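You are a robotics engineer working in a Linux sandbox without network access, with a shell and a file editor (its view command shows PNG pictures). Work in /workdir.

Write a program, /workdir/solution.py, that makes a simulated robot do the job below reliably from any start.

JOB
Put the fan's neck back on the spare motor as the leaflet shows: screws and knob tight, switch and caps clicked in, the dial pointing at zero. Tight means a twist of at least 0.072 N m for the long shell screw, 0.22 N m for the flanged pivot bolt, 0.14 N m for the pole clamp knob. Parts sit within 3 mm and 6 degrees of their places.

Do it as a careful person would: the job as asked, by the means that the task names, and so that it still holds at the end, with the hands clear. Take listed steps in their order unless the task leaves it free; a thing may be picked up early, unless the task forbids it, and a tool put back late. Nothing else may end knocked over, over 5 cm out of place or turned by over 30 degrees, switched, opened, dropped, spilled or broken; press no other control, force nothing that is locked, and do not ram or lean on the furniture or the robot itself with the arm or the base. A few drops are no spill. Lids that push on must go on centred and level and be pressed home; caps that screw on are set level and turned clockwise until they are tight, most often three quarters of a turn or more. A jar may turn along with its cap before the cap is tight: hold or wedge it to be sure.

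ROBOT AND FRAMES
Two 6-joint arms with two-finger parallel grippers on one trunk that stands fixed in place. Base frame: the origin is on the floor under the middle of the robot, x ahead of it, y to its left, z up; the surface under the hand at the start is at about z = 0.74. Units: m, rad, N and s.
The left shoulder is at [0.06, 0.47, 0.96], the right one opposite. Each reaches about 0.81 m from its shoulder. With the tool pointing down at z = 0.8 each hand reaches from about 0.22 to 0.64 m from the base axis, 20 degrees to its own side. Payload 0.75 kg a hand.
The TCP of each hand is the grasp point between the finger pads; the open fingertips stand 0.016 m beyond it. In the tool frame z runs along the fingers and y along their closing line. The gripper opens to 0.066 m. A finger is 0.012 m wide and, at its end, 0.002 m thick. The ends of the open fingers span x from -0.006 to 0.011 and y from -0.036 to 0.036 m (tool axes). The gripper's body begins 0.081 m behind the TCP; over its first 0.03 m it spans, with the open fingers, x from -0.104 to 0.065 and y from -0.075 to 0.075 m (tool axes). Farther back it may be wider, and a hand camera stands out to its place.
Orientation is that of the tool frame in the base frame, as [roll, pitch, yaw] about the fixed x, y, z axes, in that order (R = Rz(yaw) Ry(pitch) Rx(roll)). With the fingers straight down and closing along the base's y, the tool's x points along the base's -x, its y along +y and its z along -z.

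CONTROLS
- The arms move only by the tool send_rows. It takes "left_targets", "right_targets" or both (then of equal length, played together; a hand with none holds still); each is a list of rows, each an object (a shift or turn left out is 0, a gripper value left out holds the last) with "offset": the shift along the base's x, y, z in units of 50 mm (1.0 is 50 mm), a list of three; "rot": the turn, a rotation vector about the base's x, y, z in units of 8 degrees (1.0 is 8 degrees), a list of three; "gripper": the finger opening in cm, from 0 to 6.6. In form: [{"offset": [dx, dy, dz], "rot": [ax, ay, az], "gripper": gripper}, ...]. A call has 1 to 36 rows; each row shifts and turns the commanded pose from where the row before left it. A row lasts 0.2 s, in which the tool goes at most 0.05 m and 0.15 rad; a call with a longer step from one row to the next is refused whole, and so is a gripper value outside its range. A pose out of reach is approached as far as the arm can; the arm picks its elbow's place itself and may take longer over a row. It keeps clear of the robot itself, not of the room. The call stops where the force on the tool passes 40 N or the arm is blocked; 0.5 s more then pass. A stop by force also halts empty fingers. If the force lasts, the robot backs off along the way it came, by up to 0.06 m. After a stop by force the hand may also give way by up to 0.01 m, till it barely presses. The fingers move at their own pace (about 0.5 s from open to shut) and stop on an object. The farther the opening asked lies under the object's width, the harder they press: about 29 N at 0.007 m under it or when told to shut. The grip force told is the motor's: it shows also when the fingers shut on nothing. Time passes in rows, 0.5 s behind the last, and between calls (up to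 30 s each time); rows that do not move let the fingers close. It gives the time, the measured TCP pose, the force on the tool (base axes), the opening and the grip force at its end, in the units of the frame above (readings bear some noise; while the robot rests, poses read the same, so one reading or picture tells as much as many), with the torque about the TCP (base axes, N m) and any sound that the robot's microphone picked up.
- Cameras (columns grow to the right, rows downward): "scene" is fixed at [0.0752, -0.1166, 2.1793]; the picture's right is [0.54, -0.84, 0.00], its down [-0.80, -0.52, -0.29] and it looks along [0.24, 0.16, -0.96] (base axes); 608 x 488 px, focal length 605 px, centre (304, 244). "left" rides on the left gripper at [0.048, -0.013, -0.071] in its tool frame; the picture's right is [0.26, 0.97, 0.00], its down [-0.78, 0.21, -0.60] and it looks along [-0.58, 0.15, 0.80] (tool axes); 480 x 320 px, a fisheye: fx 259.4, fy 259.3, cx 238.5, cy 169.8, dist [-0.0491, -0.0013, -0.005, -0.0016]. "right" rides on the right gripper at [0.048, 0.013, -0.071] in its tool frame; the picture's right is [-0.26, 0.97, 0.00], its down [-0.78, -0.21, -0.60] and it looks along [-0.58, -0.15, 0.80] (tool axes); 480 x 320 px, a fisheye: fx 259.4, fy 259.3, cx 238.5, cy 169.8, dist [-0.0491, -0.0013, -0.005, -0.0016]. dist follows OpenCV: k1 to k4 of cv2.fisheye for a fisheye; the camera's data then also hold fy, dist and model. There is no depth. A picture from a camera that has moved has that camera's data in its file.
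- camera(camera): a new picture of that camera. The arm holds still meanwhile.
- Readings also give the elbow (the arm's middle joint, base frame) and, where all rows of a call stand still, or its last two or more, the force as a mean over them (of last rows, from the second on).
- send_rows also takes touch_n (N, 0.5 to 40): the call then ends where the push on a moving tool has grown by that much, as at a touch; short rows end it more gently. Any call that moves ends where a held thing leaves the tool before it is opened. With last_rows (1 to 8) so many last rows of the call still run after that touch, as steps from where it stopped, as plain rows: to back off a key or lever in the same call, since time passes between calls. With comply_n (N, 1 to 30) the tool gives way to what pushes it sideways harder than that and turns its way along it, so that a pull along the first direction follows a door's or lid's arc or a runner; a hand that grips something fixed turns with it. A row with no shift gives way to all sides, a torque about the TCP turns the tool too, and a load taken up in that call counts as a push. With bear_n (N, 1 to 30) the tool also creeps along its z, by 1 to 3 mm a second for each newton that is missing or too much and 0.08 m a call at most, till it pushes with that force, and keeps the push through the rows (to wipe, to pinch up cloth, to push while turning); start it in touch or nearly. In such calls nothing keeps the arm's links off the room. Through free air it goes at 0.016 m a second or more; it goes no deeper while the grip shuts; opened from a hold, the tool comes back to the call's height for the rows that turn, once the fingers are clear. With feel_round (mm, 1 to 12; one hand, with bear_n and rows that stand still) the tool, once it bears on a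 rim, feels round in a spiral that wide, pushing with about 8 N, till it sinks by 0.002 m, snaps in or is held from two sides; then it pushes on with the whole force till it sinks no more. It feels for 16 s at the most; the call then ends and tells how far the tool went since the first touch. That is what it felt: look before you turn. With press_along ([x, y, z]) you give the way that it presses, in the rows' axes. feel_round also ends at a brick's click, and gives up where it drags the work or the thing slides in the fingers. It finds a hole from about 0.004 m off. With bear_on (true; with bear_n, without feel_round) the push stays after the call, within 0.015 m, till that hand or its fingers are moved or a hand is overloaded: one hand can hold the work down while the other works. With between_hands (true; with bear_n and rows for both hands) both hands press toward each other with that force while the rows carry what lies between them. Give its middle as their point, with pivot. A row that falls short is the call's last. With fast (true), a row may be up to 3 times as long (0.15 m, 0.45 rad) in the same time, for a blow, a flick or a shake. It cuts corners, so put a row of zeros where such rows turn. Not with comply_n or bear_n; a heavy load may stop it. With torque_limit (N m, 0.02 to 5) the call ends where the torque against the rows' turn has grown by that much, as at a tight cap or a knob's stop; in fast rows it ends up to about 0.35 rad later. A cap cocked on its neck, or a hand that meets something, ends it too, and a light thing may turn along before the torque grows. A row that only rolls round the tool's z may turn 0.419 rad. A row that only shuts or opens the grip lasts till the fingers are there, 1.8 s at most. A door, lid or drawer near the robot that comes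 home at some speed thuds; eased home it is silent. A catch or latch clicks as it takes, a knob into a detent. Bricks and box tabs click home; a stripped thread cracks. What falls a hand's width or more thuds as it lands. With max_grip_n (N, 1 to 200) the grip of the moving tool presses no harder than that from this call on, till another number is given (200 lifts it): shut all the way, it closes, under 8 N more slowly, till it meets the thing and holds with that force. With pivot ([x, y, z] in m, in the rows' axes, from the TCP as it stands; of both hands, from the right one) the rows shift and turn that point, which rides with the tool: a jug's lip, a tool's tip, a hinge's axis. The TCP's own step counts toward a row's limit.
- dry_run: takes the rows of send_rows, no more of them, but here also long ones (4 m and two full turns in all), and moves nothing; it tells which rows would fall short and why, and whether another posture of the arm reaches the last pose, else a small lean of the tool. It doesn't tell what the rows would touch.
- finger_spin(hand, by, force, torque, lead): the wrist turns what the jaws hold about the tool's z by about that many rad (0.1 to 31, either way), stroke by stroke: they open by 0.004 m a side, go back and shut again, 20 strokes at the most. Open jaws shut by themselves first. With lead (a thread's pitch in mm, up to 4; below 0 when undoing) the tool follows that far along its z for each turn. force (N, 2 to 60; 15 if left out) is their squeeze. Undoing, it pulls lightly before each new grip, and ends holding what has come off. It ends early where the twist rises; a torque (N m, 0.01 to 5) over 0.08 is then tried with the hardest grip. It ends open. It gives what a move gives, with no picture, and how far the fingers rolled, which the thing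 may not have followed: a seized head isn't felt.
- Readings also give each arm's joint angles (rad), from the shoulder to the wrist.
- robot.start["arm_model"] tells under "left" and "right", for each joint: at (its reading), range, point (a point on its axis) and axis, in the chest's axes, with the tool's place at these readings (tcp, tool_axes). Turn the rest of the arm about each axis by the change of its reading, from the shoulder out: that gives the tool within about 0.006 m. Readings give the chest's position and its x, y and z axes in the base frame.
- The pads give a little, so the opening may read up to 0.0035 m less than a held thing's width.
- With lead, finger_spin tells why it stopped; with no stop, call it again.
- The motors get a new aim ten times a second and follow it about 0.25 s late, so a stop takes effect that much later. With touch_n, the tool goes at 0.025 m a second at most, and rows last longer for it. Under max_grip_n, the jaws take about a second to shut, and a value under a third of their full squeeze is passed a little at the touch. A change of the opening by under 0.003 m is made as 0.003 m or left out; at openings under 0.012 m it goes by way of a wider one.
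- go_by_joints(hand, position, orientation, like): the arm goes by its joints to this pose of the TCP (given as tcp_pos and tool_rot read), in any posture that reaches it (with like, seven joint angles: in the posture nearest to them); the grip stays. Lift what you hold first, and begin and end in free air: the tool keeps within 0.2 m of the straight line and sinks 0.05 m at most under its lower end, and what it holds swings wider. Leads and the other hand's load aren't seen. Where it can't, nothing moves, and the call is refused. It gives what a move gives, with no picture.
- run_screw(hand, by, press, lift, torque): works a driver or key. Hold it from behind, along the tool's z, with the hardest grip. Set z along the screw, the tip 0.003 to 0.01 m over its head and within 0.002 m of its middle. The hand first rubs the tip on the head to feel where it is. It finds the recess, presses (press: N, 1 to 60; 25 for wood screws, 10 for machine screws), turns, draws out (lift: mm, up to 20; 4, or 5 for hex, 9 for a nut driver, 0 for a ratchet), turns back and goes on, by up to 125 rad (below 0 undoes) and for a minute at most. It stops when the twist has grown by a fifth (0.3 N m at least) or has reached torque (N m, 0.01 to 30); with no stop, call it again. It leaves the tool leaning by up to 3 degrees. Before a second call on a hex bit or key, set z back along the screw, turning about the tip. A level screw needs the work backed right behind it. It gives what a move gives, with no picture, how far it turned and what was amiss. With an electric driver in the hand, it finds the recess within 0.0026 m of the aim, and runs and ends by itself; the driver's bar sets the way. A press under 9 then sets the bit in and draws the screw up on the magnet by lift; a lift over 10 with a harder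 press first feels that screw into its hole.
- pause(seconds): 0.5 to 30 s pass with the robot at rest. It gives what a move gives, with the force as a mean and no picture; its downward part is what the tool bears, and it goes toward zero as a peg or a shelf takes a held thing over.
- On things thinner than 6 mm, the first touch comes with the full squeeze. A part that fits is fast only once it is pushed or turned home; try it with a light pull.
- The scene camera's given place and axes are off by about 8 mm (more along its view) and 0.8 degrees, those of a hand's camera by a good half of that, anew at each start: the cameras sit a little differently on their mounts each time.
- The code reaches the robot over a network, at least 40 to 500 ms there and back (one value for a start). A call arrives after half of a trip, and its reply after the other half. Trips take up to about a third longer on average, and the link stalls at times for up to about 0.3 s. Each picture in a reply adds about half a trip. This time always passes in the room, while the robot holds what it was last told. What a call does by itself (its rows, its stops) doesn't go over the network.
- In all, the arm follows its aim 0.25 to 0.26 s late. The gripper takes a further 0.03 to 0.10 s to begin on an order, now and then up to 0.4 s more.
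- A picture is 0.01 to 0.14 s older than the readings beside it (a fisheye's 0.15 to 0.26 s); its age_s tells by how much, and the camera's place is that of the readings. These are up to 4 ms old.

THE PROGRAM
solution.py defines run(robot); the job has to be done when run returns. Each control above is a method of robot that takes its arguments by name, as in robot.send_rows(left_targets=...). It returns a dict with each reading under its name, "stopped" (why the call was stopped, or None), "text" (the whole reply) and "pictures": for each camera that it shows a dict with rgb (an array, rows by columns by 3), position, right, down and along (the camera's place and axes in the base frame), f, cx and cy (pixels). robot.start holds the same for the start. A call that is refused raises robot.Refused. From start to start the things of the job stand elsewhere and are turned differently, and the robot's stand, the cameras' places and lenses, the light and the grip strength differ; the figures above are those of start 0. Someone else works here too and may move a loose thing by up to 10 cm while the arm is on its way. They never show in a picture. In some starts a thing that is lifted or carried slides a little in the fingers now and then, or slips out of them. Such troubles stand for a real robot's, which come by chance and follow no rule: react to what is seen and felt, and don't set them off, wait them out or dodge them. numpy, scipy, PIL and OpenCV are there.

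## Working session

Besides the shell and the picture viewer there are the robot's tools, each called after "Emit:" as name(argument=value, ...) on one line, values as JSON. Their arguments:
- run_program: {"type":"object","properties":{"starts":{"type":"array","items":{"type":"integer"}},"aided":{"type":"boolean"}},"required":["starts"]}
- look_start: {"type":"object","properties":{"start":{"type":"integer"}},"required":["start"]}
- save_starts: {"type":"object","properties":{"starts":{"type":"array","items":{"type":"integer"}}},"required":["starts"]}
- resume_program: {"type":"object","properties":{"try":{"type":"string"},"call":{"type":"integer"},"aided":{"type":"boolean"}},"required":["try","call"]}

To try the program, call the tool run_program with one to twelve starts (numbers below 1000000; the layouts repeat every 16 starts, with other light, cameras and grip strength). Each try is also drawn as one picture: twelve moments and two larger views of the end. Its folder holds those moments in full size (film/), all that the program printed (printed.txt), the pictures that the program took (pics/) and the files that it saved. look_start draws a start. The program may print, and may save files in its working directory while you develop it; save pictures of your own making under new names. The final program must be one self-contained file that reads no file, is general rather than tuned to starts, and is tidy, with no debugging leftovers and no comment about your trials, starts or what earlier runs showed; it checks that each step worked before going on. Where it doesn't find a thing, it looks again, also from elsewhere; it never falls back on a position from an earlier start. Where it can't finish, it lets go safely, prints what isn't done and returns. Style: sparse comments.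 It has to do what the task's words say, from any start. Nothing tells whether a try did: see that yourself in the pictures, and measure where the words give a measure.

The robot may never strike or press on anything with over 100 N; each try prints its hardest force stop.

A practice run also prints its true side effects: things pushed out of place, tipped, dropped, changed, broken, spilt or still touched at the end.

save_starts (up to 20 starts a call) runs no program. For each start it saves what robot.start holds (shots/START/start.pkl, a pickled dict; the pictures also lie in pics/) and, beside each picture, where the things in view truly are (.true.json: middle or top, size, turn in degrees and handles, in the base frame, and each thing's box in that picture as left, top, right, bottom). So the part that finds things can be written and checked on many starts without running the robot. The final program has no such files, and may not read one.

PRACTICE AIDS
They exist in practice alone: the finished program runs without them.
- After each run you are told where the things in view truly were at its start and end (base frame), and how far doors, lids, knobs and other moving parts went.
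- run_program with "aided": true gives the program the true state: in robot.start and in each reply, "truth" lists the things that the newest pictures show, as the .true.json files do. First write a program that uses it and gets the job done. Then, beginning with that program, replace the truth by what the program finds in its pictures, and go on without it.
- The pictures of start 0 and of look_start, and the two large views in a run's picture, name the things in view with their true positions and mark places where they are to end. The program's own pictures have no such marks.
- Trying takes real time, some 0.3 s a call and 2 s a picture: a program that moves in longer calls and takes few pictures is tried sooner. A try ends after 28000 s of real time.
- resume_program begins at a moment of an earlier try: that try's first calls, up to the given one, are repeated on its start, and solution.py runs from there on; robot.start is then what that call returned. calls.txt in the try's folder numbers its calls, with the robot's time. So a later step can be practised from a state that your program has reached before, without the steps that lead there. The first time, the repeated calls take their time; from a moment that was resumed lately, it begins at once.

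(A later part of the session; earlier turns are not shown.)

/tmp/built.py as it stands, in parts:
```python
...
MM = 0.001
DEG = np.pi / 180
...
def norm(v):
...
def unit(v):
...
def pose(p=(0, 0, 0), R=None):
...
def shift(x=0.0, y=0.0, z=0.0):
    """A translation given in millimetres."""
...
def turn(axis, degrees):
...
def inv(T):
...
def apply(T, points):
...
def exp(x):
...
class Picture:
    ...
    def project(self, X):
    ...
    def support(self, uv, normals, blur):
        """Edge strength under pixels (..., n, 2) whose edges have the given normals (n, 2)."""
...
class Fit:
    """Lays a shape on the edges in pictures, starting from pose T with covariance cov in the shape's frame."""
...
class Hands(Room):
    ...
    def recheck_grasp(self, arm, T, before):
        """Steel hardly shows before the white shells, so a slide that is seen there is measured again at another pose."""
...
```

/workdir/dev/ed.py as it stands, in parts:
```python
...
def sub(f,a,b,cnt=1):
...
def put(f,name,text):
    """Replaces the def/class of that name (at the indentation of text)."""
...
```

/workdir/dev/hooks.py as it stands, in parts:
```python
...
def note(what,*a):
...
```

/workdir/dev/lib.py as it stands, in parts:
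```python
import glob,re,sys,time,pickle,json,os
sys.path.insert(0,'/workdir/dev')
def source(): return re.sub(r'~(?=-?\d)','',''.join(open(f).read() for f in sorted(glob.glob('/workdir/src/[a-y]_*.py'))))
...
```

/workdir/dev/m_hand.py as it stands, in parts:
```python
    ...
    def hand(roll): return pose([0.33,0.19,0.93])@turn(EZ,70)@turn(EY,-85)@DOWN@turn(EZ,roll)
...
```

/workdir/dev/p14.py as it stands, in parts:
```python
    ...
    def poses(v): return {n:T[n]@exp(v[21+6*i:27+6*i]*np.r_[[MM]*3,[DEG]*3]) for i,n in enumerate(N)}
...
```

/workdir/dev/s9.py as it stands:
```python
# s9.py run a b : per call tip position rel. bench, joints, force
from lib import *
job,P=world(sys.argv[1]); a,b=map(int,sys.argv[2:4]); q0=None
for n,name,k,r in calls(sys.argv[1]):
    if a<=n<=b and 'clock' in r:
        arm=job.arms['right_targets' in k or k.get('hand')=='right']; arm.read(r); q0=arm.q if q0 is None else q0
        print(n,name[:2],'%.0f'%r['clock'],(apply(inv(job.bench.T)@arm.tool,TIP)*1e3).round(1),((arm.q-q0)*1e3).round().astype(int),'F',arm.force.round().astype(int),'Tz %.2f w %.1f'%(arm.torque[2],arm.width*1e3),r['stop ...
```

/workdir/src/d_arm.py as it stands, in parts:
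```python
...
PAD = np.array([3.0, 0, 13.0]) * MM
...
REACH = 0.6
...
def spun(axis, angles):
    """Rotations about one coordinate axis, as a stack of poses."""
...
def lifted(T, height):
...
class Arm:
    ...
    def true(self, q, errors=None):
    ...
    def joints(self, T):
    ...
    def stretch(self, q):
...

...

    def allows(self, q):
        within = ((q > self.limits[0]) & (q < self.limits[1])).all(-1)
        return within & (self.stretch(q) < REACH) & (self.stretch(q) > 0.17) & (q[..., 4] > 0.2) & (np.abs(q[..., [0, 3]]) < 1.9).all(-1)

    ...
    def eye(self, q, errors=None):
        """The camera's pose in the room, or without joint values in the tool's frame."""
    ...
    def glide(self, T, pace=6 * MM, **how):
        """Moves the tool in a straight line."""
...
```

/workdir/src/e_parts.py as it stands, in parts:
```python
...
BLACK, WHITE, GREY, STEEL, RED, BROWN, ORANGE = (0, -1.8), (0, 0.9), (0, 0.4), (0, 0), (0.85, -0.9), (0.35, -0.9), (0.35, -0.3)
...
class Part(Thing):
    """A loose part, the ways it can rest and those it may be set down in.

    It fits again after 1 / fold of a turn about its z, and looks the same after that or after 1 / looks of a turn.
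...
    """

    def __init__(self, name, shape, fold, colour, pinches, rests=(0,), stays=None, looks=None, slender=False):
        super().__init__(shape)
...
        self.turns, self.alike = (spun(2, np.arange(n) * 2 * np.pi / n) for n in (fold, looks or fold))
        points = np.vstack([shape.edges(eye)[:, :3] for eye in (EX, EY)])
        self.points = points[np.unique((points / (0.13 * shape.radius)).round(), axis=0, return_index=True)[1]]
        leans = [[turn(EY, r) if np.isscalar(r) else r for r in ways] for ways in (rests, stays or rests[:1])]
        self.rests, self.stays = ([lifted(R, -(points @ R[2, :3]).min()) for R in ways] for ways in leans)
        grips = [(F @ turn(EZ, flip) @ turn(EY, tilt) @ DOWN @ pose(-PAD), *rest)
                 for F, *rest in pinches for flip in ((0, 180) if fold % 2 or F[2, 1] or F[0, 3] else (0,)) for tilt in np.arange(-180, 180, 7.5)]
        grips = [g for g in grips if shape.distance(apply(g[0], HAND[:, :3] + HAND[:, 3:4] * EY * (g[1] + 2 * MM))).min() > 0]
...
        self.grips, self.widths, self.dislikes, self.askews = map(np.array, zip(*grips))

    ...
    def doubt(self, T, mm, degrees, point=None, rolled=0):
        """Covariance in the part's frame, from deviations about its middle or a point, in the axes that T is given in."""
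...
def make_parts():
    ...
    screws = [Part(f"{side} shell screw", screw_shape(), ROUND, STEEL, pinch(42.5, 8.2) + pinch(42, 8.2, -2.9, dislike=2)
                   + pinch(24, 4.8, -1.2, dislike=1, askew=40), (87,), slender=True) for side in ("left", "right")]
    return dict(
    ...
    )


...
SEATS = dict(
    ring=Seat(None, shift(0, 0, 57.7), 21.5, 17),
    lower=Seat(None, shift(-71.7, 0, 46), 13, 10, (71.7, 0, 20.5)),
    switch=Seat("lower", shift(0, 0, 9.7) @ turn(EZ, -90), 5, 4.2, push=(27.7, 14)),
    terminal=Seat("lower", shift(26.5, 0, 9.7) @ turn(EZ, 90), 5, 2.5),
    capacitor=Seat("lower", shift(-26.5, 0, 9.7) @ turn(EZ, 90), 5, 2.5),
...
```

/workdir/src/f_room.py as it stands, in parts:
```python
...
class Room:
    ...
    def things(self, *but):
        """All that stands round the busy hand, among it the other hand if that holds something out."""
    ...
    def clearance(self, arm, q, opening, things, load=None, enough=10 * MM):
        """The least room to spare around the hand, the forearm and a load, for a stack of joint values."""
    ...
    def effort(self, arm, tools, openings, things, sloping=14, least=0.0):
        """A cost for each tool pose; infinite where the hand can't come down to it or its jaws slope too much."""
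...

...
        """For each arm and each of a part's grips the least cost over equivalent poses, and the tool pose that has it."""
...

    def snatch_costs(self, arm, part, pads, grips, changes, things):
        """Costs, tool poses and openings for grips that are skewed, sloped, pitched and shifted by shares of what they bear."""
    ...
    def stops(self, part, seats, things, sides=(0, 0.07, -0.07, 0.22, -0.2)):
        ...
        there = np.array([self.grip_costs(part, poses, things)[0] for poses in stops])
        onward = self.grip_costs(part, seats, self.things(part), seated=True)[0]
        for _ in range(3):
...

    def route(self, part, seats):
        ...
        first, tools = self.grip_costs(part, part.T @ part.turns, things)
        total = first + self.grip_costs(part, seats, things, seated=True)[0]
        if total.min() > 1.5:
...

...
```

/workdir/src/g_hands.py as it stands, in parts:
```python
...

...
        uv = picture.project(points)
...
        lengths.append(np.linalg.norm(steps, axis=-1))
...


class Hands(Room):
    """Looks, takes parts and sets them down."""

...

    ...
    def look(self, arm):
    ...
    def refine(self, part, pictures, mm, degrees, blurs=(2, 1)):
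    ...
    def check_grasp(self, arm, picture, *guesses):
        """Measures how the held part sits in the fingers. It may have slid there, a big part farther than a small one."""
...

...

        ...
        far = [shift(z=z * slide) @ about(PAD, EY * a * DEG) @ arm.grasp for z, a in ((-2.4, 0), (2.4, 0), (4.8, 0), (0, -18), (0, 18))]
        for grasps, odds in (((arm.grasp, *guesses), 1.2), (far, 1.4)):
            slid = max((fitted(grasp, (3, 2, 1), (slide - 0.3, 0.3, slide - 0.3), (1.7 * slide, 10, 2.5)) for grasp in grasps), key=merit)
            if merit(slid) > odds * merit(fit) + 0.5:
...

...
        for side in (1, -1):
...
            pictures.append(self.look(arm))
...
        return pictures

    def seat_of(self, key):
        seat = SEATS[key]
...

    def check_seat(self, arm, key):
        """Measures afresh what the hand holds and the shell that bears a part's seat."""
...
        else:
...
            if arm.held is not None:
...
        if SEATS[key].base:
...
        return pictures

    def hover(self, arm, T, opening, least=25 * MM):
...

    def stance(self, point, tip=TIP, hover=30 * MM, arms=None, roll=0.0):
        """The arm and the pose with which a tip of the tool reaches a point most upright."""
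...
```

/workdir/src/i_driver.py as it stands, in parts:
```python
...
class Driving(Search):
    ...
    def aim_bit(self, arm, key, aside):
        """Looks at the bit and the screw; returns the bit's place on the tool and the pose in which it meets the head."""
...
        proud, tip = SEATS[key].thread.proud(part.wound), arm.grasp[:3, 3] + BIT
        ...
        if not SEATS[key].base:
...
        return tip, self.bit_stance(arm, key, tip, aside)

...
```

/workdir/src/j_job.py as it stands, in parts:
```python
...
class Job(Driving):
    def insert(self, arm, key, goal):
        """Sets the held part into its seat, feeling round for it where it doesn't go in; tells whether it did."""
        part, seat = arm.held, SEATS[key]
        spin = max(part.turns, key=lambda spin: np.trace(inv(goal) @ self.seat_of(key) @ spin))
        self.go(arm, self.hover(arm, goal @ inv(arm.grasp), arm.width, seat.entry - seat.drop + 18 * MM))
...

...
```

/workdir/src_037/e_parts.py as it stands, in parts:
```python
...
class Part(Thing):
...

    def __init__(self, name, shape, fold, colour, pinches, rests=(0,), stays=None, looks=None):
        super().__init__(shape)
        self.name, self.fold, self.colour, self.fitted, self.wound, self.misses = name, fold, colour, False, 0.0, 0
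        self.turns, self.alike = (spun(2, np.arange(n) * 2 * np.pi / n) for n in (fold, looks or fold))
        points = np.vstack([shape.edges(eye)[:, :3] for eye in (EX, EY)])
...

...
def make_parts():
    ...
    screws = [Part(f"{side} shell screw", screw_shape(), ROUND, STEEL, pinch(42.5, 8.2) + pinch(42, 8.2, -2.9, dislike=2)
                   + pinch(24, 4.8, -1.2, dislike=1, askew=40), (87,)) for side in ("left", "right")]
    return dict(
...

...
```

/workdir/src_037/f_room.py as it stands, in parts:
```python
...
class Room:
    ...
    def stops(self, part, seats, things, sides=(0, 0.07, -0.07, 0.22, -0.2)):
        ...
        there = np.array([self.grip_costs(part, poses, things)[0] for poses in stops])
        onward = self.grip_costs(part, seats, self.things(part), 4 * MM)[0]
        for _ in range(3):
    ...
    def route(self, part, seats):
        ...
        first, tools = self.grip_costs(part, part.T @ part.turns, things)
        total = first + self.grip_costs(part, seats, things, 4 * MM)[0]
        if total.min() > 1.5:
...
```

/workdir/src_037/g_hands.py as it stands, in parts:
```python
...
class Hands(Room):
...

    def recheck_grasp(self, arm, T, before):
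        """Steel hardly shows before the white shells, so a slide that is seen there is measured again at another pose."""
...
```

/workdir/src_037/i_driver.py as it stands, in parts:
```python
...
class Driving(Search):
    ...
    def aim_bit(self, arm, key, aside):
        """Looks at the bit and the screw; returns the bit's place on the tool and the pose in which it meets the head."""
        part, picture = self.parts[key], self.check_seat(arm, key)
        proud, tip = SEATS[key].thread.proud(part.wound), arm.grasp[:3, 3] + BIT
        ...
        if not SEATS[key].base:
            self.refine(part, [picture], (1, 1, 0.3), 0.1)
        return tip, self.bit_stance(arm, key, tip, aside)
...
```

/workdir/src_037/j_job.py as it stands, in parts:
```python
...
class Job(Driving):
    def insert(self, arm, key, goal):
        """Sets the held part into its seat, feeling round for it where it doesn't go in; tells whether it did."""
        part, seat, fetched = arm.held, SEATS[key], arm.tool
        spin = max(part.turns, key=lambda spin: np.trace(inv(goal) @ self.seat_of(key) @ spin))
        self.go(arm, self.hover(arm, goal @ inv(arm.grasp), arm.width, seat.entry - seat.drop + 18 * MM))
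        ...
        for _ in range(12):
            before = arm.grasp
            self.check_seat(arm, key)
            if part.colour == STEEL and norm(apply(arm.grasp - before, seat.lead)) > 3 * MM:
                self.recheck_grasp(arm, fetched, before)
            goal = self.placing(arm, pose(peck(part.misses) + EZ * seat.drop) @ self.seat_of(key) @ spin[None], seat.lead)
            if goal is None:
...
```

View /workdir/v/a.png

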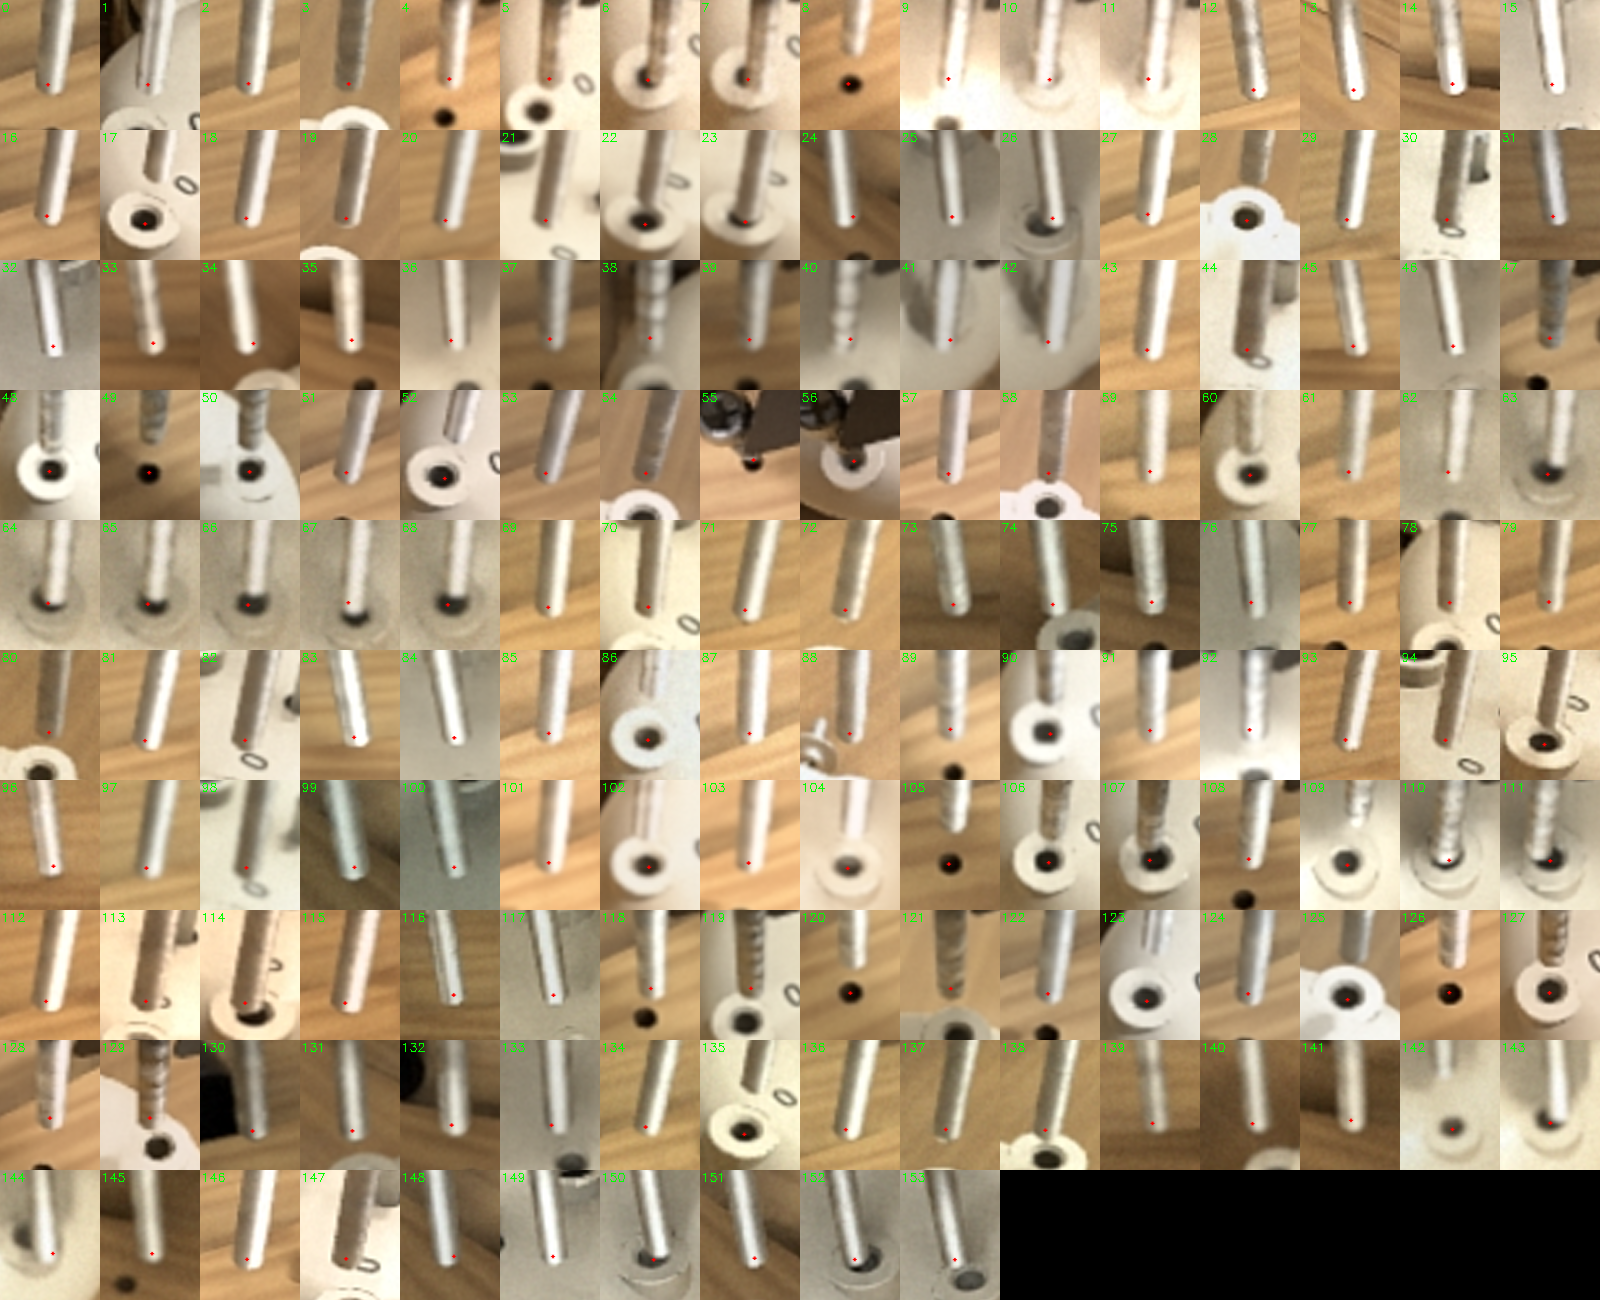

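```bash
cd /workdir/dev; cat > /tmp/e2.py <<'E'
import sys; sys.path.insert(0,'/workdir/dev')
from ed import *
sub('e','''looks the same after that or after 1 / looks of a turn.
''','''looks the same after that or after 1 / looks of a turn.
    A slender one is held so that the camera sees its tip, and needs a steady hand.
''')
sub('e','stays=None, looks=None):','stays=None, looks=None, slender=False):')
sub('e','''        self.name, self.fold, self.colour, self.fitted, self.wound, self.misses = name, fold, colour, False, 0.0, 0
''','''        self.name, self.fold, self.colour, self.slender = name, fold, colour, slender
        self.fitted, self.wound, self.misses = False, 0.0, 0
''')
sub('e','''        self.grips, self.widths,''','''        grips = [g for g in grips if not slender or inv(g[0])[0, 3] > 6 * MM]
        self.grips, self.widths,''')
sub('e','askew=40), (87,)) for side','askew=40), (87,), slender=True) for side')
put('f','grip_costs','''
    def grip_costs(self, part, poses, things, seated=False):
        """For each arm and each of a part's grips the least cost over equivalent poses, and the tool pose that has it."""
        tools, openings = np.concatenate(poses[:, None] @ part.grips), np.tile(part.widths, len(poses)) + (4 if seated else 9) * MM
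        cost = np.array([self.effort(arm, tools, openings, things) for arm in self.arms])
        if seated and part.slender:
            cost += [arm.unsteadiness(arm.joints(tools)) for arm in self.arms]
        cost = cost.reshape(2, len(poses), -1)
        return cost.min(1) + part.dislikes / 2, tools[cost.argmin(1) * len(part.grips) + range(len(part.grips))]
''')
sub('f','self.things(part), 4 * MM)[0]','self.things(part), seated=True)[0]')
sub('f','seats, things, 4 * MM)[0]','seats, things, seated=True)[0]')
sub('d','''    def allows(self, q):''','''    def unsteadiness(self, q):
        """The nearer the arm is to being straight, the more its elbow jitters."""
        return 8 * np.exp((self.stretch(q) - REACH) / (30 * MM))

    def allows(self, q):''')
put('g','recheck_grasp','''
    def check_screw(self, arm):
        """Measures how a held screw hangs, from either side of where the hand is, since the hole below would pass for its tip."""
        part, here, pictures = arm.held, arm.tool, []
        for side in (1, -1):
            arm.glide(here @ shift(y=13 * side), rest=1)
            pictures.append(self.look(arm))
        pitches, yaws = (a.ravel() * DEG for a in np.meshgrid(np.arange(-40, 40.1, 0.5), np.arange(-4, 4.1, 0.4)))
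        grasps = pose(PAD) @ spun(0, yaws) @ spun(1, pitches) @ pose(-PAD) @ arm.grasp
        merits = sum(shank_merits(picture, inv(arm.eye(None)) @ grasps) for picture in pictures)
        grasp = grasps[(merits - 2 * np.log1p((pitches / (5 * DEG)) ** 2)).argmax()]
        riding = [copy.copy(picture) for picture in pictures]
        for picture in riding:
            picture.T, picture.blockers = arm.eye(arm.q), picture.blockers[:2]
        fit = Fit(part.shape, arm.tool @ grasp, part.doubt(grasp, 0.3, (0.5, 0.7, 1.5), PAD), riding, [], (), (2, 1.5))
        note("grasp", part, riding, fit, arm.tool @ arm.grasp, "merit %.0f" % merits.max())
        arm.grasp = inv(arm.tool) @ fit.T
        return pictures
''')
put('g','check_seat','''
    def check_seat(self, arm, key):
        """Measures afresh what the hand holds and the shell that bears a part's seat."""
        if arm.held is not None and arm.held.slender:
            pictures = self.check_screw(arm)
        else:
            pictures = [self.look(arm)]
            if arm.held is not None:
                self.check_grasp(arm, *pictures)
        if SEATS[key].base:
            self.refine(self.parts[SEATS[key].base], pictures, (0.4, 0.7, 0.2), 0.3)
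        return pictures
''')
sub('i','part, picture = self.parts[key], self.check_seat(arm, key)','part, pictures = self.parts[key], self.check_seat(arm, key)')
sub('i','self.refine(part, [picture], (1, 1, 0.3), 0.1)','self.refine(part, pictures, (1, 1, 0.3), 0.1)')
sub('g','''class Hands(Room):''','''def shank_merits(picture, poses):
    """How well a screw's shank lies on edges and ends where they end, for a stack of its poses in the camera's frame."""
    tip, axis = poses[:, None, :3, 3], poses[:, None, :3, 2]
    across, arc = unit(np.cross(tip, axis)) * 2.4 * MM, np.linspace(0, np.pi, 12)[:, None]
    shank, strengths, lengths = tip + axis * np.linspace(0, 34, 40)[:, None] * MM, [], []
    for points in (shank + across, shank - across, tip + across * np.cos(arc) + np.cross(across, axis) * np.sin(arc)):
        uv = picture.project(points)
        steps = np.diff(uv, axis=1)
        strengths.append(sum(picture.support(uv[:, 1:] - steps / 2, steps[..., ::-1] * [1, -1], blur) / 255 for blur in (0, 1)))
        lengths.append(np.linalg.norm(steps, axis=-1))
    usual = (strengths[0] + strengths[1])[:, 15:].mean(1).max() / 2 + 1e-3
    return sum(weight * ((strength / usual - 0.45) * length).sum(1) for strength, length, weight in zip(strengths, lengths, (1, 1, 2)))


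class Hands(Room):''')
sub('g','''        for grasps, odds in (((arm.grasp, *guesses), 1.2), (far, 1.4)):
''','''        for grasps, odds in (((arm.grasp, *guesses), 1.2), (far, 1.4)):
''')
put('g','hover','''
    def hover(self, arm, T, opening, least=25 * MM):
        """The lowest pose over T from which the hand can travel; where straight up lies out of reach, the shoulder alone lifts it."""
        load, heights = None if arm.held is None else apply(arm.grasp, arm.held.points), least + np.arange(0, 60, 5) * MM
        q = arm.joints(np.array([lifted(T, height) for height in heights]))
        q = np.where(arm.allows(q)[:, None], q, arm.joints(T) - np.outer(heights / REACH, np.eye(6)[1]))
        return arm.true(q[self.clearance(arm, q, opening, self.things(), load, 18 * MM).argmax()])
''')
sub('j','''        part, seat, fetched = arm.held, SEATS[key], arm.tool
''','''        part, seat = arm.held, SEATS[key]
''')
sub('j','''            before = arm.grasp
''','')
sub('j','''            if part.colour == STEEL and norm(apply(arm.grasp - before, seat.lead)) > 3 * MM:
                self.recheck_grasp(arm, fetched, before)
''','')
E
python /tmp/e2.py; cd ..; W=165 dev/L 037_start117 "STEP turn_screw1" "STEP screw2" "settled\|upper shell" | head -14;  W=165 dev/L 037_start117 "STEP drive_screw1" "STEP end" "settled\|upper shell\|grasp" | head -30
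```

```text
547 854s STEP turn_screw1 real 1077 cpu 73
556 864s stroke q5 -2.60 w 7.6 Fz 0 -0.4,-1.2,1.3 tw 0.01 [0.438, 0.166, 0.842] -135.00
566 879s stroke q5 -2.59 w 8.1 Fz 0 -0.2,-0.1,0.1 tw 0.04 [0.439, 0.162, 0.835] -63.00
567 882s TEXT stopped in row 9 (left hand): the held thing left the tool; the commanded pose is now the measured one
581 896s stroke q5 -2.59 w 8.1 Fz 0 0.6,-1.6,1.9 tw 0.03 [0.44, 0.163, 0.837] -156.00
595 915s stroke q5 -2.60 w 8.1 Fz -1 -0.1,-3.0,2.2 tw 0.01 [0.435, 0.164, 0.838] -113.00
609 934s stroke q5 -2.62 w 7.8 Fz 0 -0.8,0.3,0.1 tw -0.03 [0.438, 0.165, 0.832] -86.00
616 947s stroke q5 -2.63 w 7.8 Fz -1 0.4,0.5,-1.6 tw 0.01 [0.439, 0.166, 0.832] -30.00
623 959s stroke q5 -2.62 w 8.1 Fz 0 -0.4,-0.2,-1.4 tw 0.02 [0.438, 0.166, 0.831] 25.00
630 972s stroke q5 -2.62 w 7.8 Fz -1 -0.8,-0.5,-1.5 tw 0.01 [0.438, 0.165, 0.83] 80.00
635 979s RESULT screw1 est-true 0.4,1.3,-3.0 tilt 0/0 yaw -0/-63.0
635 979s STEP screw2 real 1280 cpu 74
755 1160s STEP drive_screw1 real 1440 cpu 78
760 1174s refine screwdriver n 254 score 0.64 moved -1.2,-0.1,1.0 0.6,-0.3,-0.5 est-true 0.6,-3.1,1.0 tilt 1/86 yaw 12/83.0
764 1178s gripped -0.3,0.9,-1.0 rot -0.2,0.1,0.1 F -0.2,0.5,0.3 w 25.5 z 116.7
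782 1199s refine screwdriver n 325 score 0.61 moved 0.5,-1.4,-1.2 -0.0,0.1,-1.7 est-true 2.9,-3.3,-0.9 tilt 2/87 yaw 37/85.0
783 1202s refused it found no way there; nothing moved
790 1208s gripped -0.6,-0.2,-0.6 rot 0.1,0.1,-0.1 F 3.1,-6.0,0.9 w 29.7 z 221.4
821 1244s stroke q5 -1.64 w 29.7 Fz 9 0.4,0.7,0.8 tw -0.00 [0.438, 0.164, 0.83] -62.00 1 0 151
827 1249s stroke q5 -0.12 w 29.7 Fz 5 -0.4,-0.2,-0.0 tw 0.11 [0.437, 0.165, 0.83] -123.00 0 6 3 6 12 8 11 -1
848 1271s stroke q5 -1.65 w 29.7 Fz 8 0.6,-0.1,-0.3 tw 0.01 [0.437, 0.165, 0.83] -121.00 0 1 150
854 1276s stroke q5 -0.30 w 29.7 Fz 9 0.3,-1.0,-0.2 tw 0.08 [0.438, 0.164, 0.83] 162.00 0 11 6 12 10 8 8 1
875 1298s stroke q5 -1.65 w 29.7 Fz 10 0.3,-0.1,0.4 tw -0.01 [0.437, 0.165, 0.829] 165.00 1 0 150
880 1302s stroke q5 -0.24 w 29.7 Fz 11 0.1,0.1,0.1 tw 0.03 [0.438, 0.164, 0.829] 118.00 0 8 5 4 5 3 3
918 1339s stroke q5 -1.64 w 29.7 Fz 9 0.7,-0.4,0.6 tw 0.01 [0.437, 0.165, 0.829] 118.00 1 0 150
923 1344s stroke q5 -0.25 w 29.7 Fz 14 0.7,-0.0,-0.2 tw 0.04 [0.437, 0.165, 0.829] 63.00 0 6 7 3 8 4 0
947 1368s stroke q5 -1.65 w 29.7 Fz 9 0.0,-0.6,-0.6 tw 0.03 [0.437, 0.165, 0.829] 60.00 1 1 150
960 1380s stroke q5 1.87 w 29.7 Fz 8 -0.3,-0.6,-1.2 tw 0.09 [0.438, 0.164, 0.829] -141.00 0 4 4 7 6 8 6 10 7 5 4 7 7 9 1
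982 1407s stroke q5 -1.65 w 29.7 Fz 12 0.5,0.6,-0.4 tw 0.02 [0.438, 0.164, 0.829] -138.00 2 0 150
997 1420s stroke q5 1.93 w 29.7 Fz 10 -1.1,-1.8,-1.5 tw 0.11 [0.438, 0.164, 0.828] 30.00 0 7 8 8 10 5 8 10 13 5 5 10 10 9 7 11 5
1021 1449s stroke q5 -1.64 w 29.7 Fz 11 -0.7,-0.7,1.3 tw 0.01 [0.438, 0.164, 0.828] 32.00 4 -1 150
1027 1454s stroke q5 -0.14 w 29.4 Fz 6 -0.3,0.9,-0.3 tw 0.05 [0.437, 0.164, 0.828] -21.00 0 7 10 8 6 9 5 -1
1055 1482s stroke q5 -1.64 w 29.4 Fz 11 3.0,-2.1,2.3 tw -0.01 [0.438, 0.163, 0.828] -24.00 3 -1 150
1060 1486s stroke q5 -0.33 w 29.7 Fz 11 2.5,-3.8,1.5 tw 0.05 [0.438, 0.163, 0.828] -72.00 0 6 9 7 8 5 0
1080 1507s stroke q5 -1.65 w 29.4 Fz 8 0.4,0.7,0.0 tw 0.01 [0.438, 0.163, 0.828] -72.00 5 -1 150
1093 1519s stroke q5 1.87 w 29.4 Fz 3 0.7,1.0,-1.2 tw 0.05 [0.438, 0.164, 0.828] 130.00 0 6 -2 5 6 6 4 4 12 4 9 5 7 5 1
1122 1552s stroke q5 -1.65 w 29.4 Fz 13 0.3,1.0,-0.4 tw 0.01 [0.438, 0.164, 0.828] 133.00 6 -1 150
1136 1564s stroke q5 1.91 w 29.4 Fz 9 -0.3,-1.1,-2.0 tw 0.10 [0.438, 0.164, 0.827] -58.00 0 8 4 3 6 4 8 10 7 8 11 10 6 6 10 6
1156 1589s Traceback (most recent call last):
  File "solution.py", line 2542, in run
    try: main(job)
         ~~~~^^^^^
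```

```bash
cd /workdir/dev; export OMP_NUM_THREADS=1 OPENBLAS_NUM_THREADS=1; python s9.py 037_start117 555 610 | cut -c1-120 | sed 's/  */ /g'; grep -c refused ../runs/037_start*/log.txt | sed 's/.*start//' | tr '\n' ' '
```

```text
555 go 863 [-72. 36.1 110.3] [0 0 0 0 0 0] F [-1 1 -3] Tz -0.03 w 16.5 
556 se 864 [-72. 36.1 110.3] [0 0 0 0 0 0] F [-2 2 0] Tz -0.02 w 7.6 
557 se 868 [-70.8 35.9 111.2] [ 0 -2 0 3 -4 5296] F [ 3 -2 0] Tz 0.01 w 7.3 
558 se 869 [-70.8 35.9 111.2] [ 0 -2 0 3 -4 5297] F [ 3 -2 -3] Tz -0.04 w 16.5 
559 se 873 [-71.5 35.7 111.2] [ 0 -2 0 0 -2 14] F [-1 0 -2] Tz -0.01 w 16.5 
560 go 874 [-70. 36.3 111. ] [ 0 -2 1 7 -7 11] F [10 -8 1] Tz 0.03 w 16.5 
561 go 875 [-72.9 38.6 107.9] [ 0 -2 12 7 -7 11] F [ 1 -1 -2] Tz -0.02 w 16.5 
562 go 876 [-73.2 38.3 107.9] [ 0 -2 12 5 -7 11] F [-2 2 -3] Tz 0.02 w 16.5 
563 go 876 [-72.6 37.9 108.5] [ 0 -2 10 5 -7 12] F [-5 3 -3] Tz -0.04 w 16.5 
564 go 877 [-71.6 37.1 109. ] [ 0 -2 8 5 -10 12] F [ 3 -2 0] Tz -0.02 w 16.5 
565 go 878 [-71.6 37.1 109. ] [ 0 -2 8 5 -10 12] F [ 3 -2 0] Tz -0.05 w 16.5 
566 se 879 [-71.8 37.2 109. ] [ 0 -2 8 5 -9 9] F [-4 2 0] Tz 0.03 w 8.1 
567 se 882 [-71.6 35.3 110.9] [ -2 -3 3 3 -7 2833] F [-1 -1 -2] Tz -0.01 w 0.0 stopped in row 9 (left hand):
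568 go 883 [-71.4 35.1 111.4] [ -2 -3 1 3 -5 2835] F [0 0 0] Tz 0.00 w 0.0 
569 se 884 [-70.4 34.1 115.2] [ -2 -9 -2 2 -4 2829] F [0 0 1] Tz 0.00 w 14.8 
570 se 886 [-70.3 33.5 114.6] [-2 -9 0 0 -9 14] F [ 7 -5 1] Tz 0.04 w 17.1 
571 go 887 [-71.3 35.5 110.8] [ -3 -12 19 7 -28 14] F [11 -9 4] Tz 0.10 w 17.1 
572 go 888 [-71.5 35.6 110.3] [ -3 -12 21 7 -30 14] F [11 -9 4] Tz 0.09 w 17.1 
573 go 889 [-71.1 35.8 110.3] [ -3 -16 28 9 -40 16] F [ 13 -11 4] Tz 0.05 w 17.1 
574 go 890 [-71.3 35.9 110.5] [ -3 -17 29 9 -40 16] F [ 6 -4 1] Tz 0.05 w 16.8 
575 go 891 [-71.3 35.9 110.5] [ -3 -17 29 9 -40 16] F [ 6 -5 0] Tz 0.02 w 16.8 
576 go 892 [-71.3 35.9 110.5] [ -3 -17 29 9 -40 14] F [10 -8 3] Tz 0.04 w 16.8 
577 go 892 [-71.3 35.9 110.5] [ -3 -17 29 9 -40 14] F [ 9 -6 2] Tz -0.04 w 16.8 
578 go 893 [-72.1 36.6 110.4] [ -3 -19 33 9 -40 14] F [ 12 -10 4] Tz 0.03 w 16.8 
579 go 894 [-71.3 36. 110.8] [ -3 -21 35 9 -47 14] F [12 -9 5] Tz -0.04 w 17.1 
580 go 895 [-71.3 36. 110.8] [ -3 -21 35 9 -47 14] F [-2 2 -3] Tz -0.04 w 17.1 
581 se 896 [-71. 35.7 110.8] [ -3 -21 35 9 -49 12] F [ 8 -6 0] Tz 0.01 w 8.1 
582 se 900 [-70.8 34.5 111.6] [ -5 -23 36 10 -54 5306] F [ 2 -1 1] Tz -0.01 w 7.8 
583 se 901 [-70.6 35.4 111.5] [ -3 -23 36 9 -52 5309] F [ 6 -7 0] Tz -0.03 w 16.8 
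584 se 905 [-71.5 35.6 111. ] [ -3 -23 38 7 -51 12] F [ 2 -2 -1] Tz -0.04 w 16.8 
585 go 906 [-71.3 35.5 110.4] [ -5 -24 42 12 -58 9] F [10 -9 4] Tz 0.03 w 17.1 
586 go 907 [-70.7 35.4 111.1] [ -5 -26 43 14 -61 9] F [ 12 -10 4] Tz 0.04 w 16.8 
587 go 908 [-71.3 35.9 110.4] [ -5 -28 49 14 -66 9] F [10 -8 4] Tz -0.07 w 16.8 
588 go 909 [-70.9 35.6 110.4] [ -5 -28 49 14 -68 9] F [10 -8 4] Tz -0.04 w 16.8 
589 go 910 [-70.9 35.6 110.6] [ -5 -30 52 14 -72 9] F [ 6 -4 0] Tz -0.05 w 16.8 
590 go 910 [-71.3 36. 110.5] [ -5 -31 54 14 -72 9] F [ 6 -4 1] Tz 0.01 w 16.8 
591 go 911 [-71.4 35.5 110.7] [ -5 -33 57 12 -77 9] F [ 7 -6 4] Tz -0.03 w 16.8 
592 go 912 [-71.8 35.1 110.6] [ -9 -35 61 19 -82 4] F [10 -9 4] Tz 0.04 w 17.1 
593 go 913 [-71.1 35.5 110.2] [-10 -38 68 26 -93 4] F [10 -9 5] Tz 0.07 w 17.1 
594 go 914 [-71.1 35.5 110.2] [-10 -38 68 26 -93 4] F [0 1 0] Tz -0.06 w 16.8 
595 se 915 [-71.7 34.3 111.2] [-12 -40 68 24 -93 4] F [-1 0 -1] Tz -0.02 w 8.1 
596 se 919 [-72.4 33.6 111.2] [ -14 -40 68 24 -93 5296] F [ 0 -2 1] Tz -0.01 w 7.8 
597 se 920 [-72.1 33.9 111.2] [ -12 -40 68 21 -93 5309] F [-1 0 -1] Tz -0.01 w 16.8 
598 se 924 [-72.3 34.3 110.9] [-12 -40 69 22 -93 2] F [-1 0 -1] Tz -0.01 w 16.8 
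599 go 925 [-70.5 35.5 110.9] [ -12 -42 73 33 -101 -21] F [10 -8 5] Tz 0.02 w 17.1 
600 go 926 [-70.4 35.8 110.4] [ -12 -45 80 35 -110 -21] F [ 10 -10 3] Tz -0.02 w 16.8 
601 go 927 [-70.7 35.6 110.9] [ -12 -47 82 33 -112 -21] F [ 9 -7 1] Tz 0.00 w 16.8 
602 go 928 [-70.5 35.4 110.5] [ -12 -49 87 33 -120 -21] F [ 12 -10 4] Tz -0.04 w 16.8 
603 go 929 [-70.6 35.4 111. ] [ -12 -51 89 33 -122 -21] F [ 9 -7 1] Tz -0.04 w 16.8 
604 go 930 [-70.7 35.5 110.5] [ -12 -54 96 33 -131 -21] F [ 11 -10 5] Tz 0.00 w 16.8 
605 go 930 [-70.7 35.5 110.5] [ -12 -54 96 33 -131 -21] F [10 -9 4] Tz -0.02 w 16.8 
606 go 931 [-70.4 35.2 110.6] [ -12 -54 96 33 -133 -21] F [ 9 -8 6] Tz -0.06 w 16.8 
607 go 932 [-70.3 36.4 111.1] [ -10 -58 101 33 -136 -21] F [11 -9 5] Tz 0.03 w 16.5 
608 go 933 [-72.2 37.9 109.1] [ -10 -58 108 33 -136 -21] F [ 0 1 -2] Tz -0.01 w 16.8 
609 se 934 [-72.4 37.7 109.1] [ -10 -58 108 31 -136 -17] F [ 2 -2 0] Tz -0.06 w 7.8 
610 se 938 [-72.8 35. 110.2] [ -14 -58 104 29 -136 5276] F [ 2 -2 -2] Tz -0.04 w 7.8 
112/log.txt:0 113/log.txt:11 114/log.txt:1 116/log.txt:10 117/log.txt:1 118/log.txt:0 119/log.txt:0 121/log.txt:0 122/log.txt:0 124/log.txt:0 125/log.txt:0 126/log.txt:0 
```

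```bash
cd /workdir; ls; ls dev; wc -l src/*
```

```text
cases
dev
pics
runs
shots
solution.py
src
src_031
src_033
src_034
src_035
src_037
start0
v
L
a2.py
a3.py
a4.py
a5.py
a6.py
a7.py
a8.py
aid.py
am.pkl
am.py
am2.py
am3.py
ba.py
base0.py
col0.py
d1.py
e1.py
e2.py
e3.py
e4.py
ed.py
fing.pkl
found
fr.py
g1.py
g2.py
g3.py
g4.py
g5.py
g6.py
g7.py
hooks.py
j1.py
j2.py
k1.py
k2.py
k3.py
k4.py
k5.py
k6.py
k7.py
kin0.py
lg.py
lib.py
m_aided.py
m_e5.py
m_hand.py
m_job.py
m_rec.py
m_x.py
mk.py
ov.py
p1.py
p10.py
p11.py
p12.py
p13.py
p14.py
p15.py
p2.py
p3.py
p4.py
p5.py
p6.py
p7.py
p8.py
p9.py
q.py
refit.py
replay.py
s1.py
s10.py
s11.py
s12.py
s2.py
s3.py
s4.py
s5.py
s6.py
s7.py
s8.py
s9.py
sfm.py
smoke.py
state_5_0.pkl
state_5_11.pkl
state_5_7.pkl
sw.py
t1.py
t2.py
t3.py
t4.py
t5.py
t6.py
t7.py
t8.py
t9.py
tl.py
vis0.py
w1.py
w2.py
w3.py
w4.py
w5.py
w6.py
   307 src/a_geom.py
   194 src/b_shapes.py
   194 src/c_vision.py
   364 src/d_arm.py
   161 src/e_parts.py
   202 src/f_room.py
   239 src/g_hands.py
   338 src/h_search.py
   250 src/i_driver.py
   208 src/j_job.py
  2457 total
```

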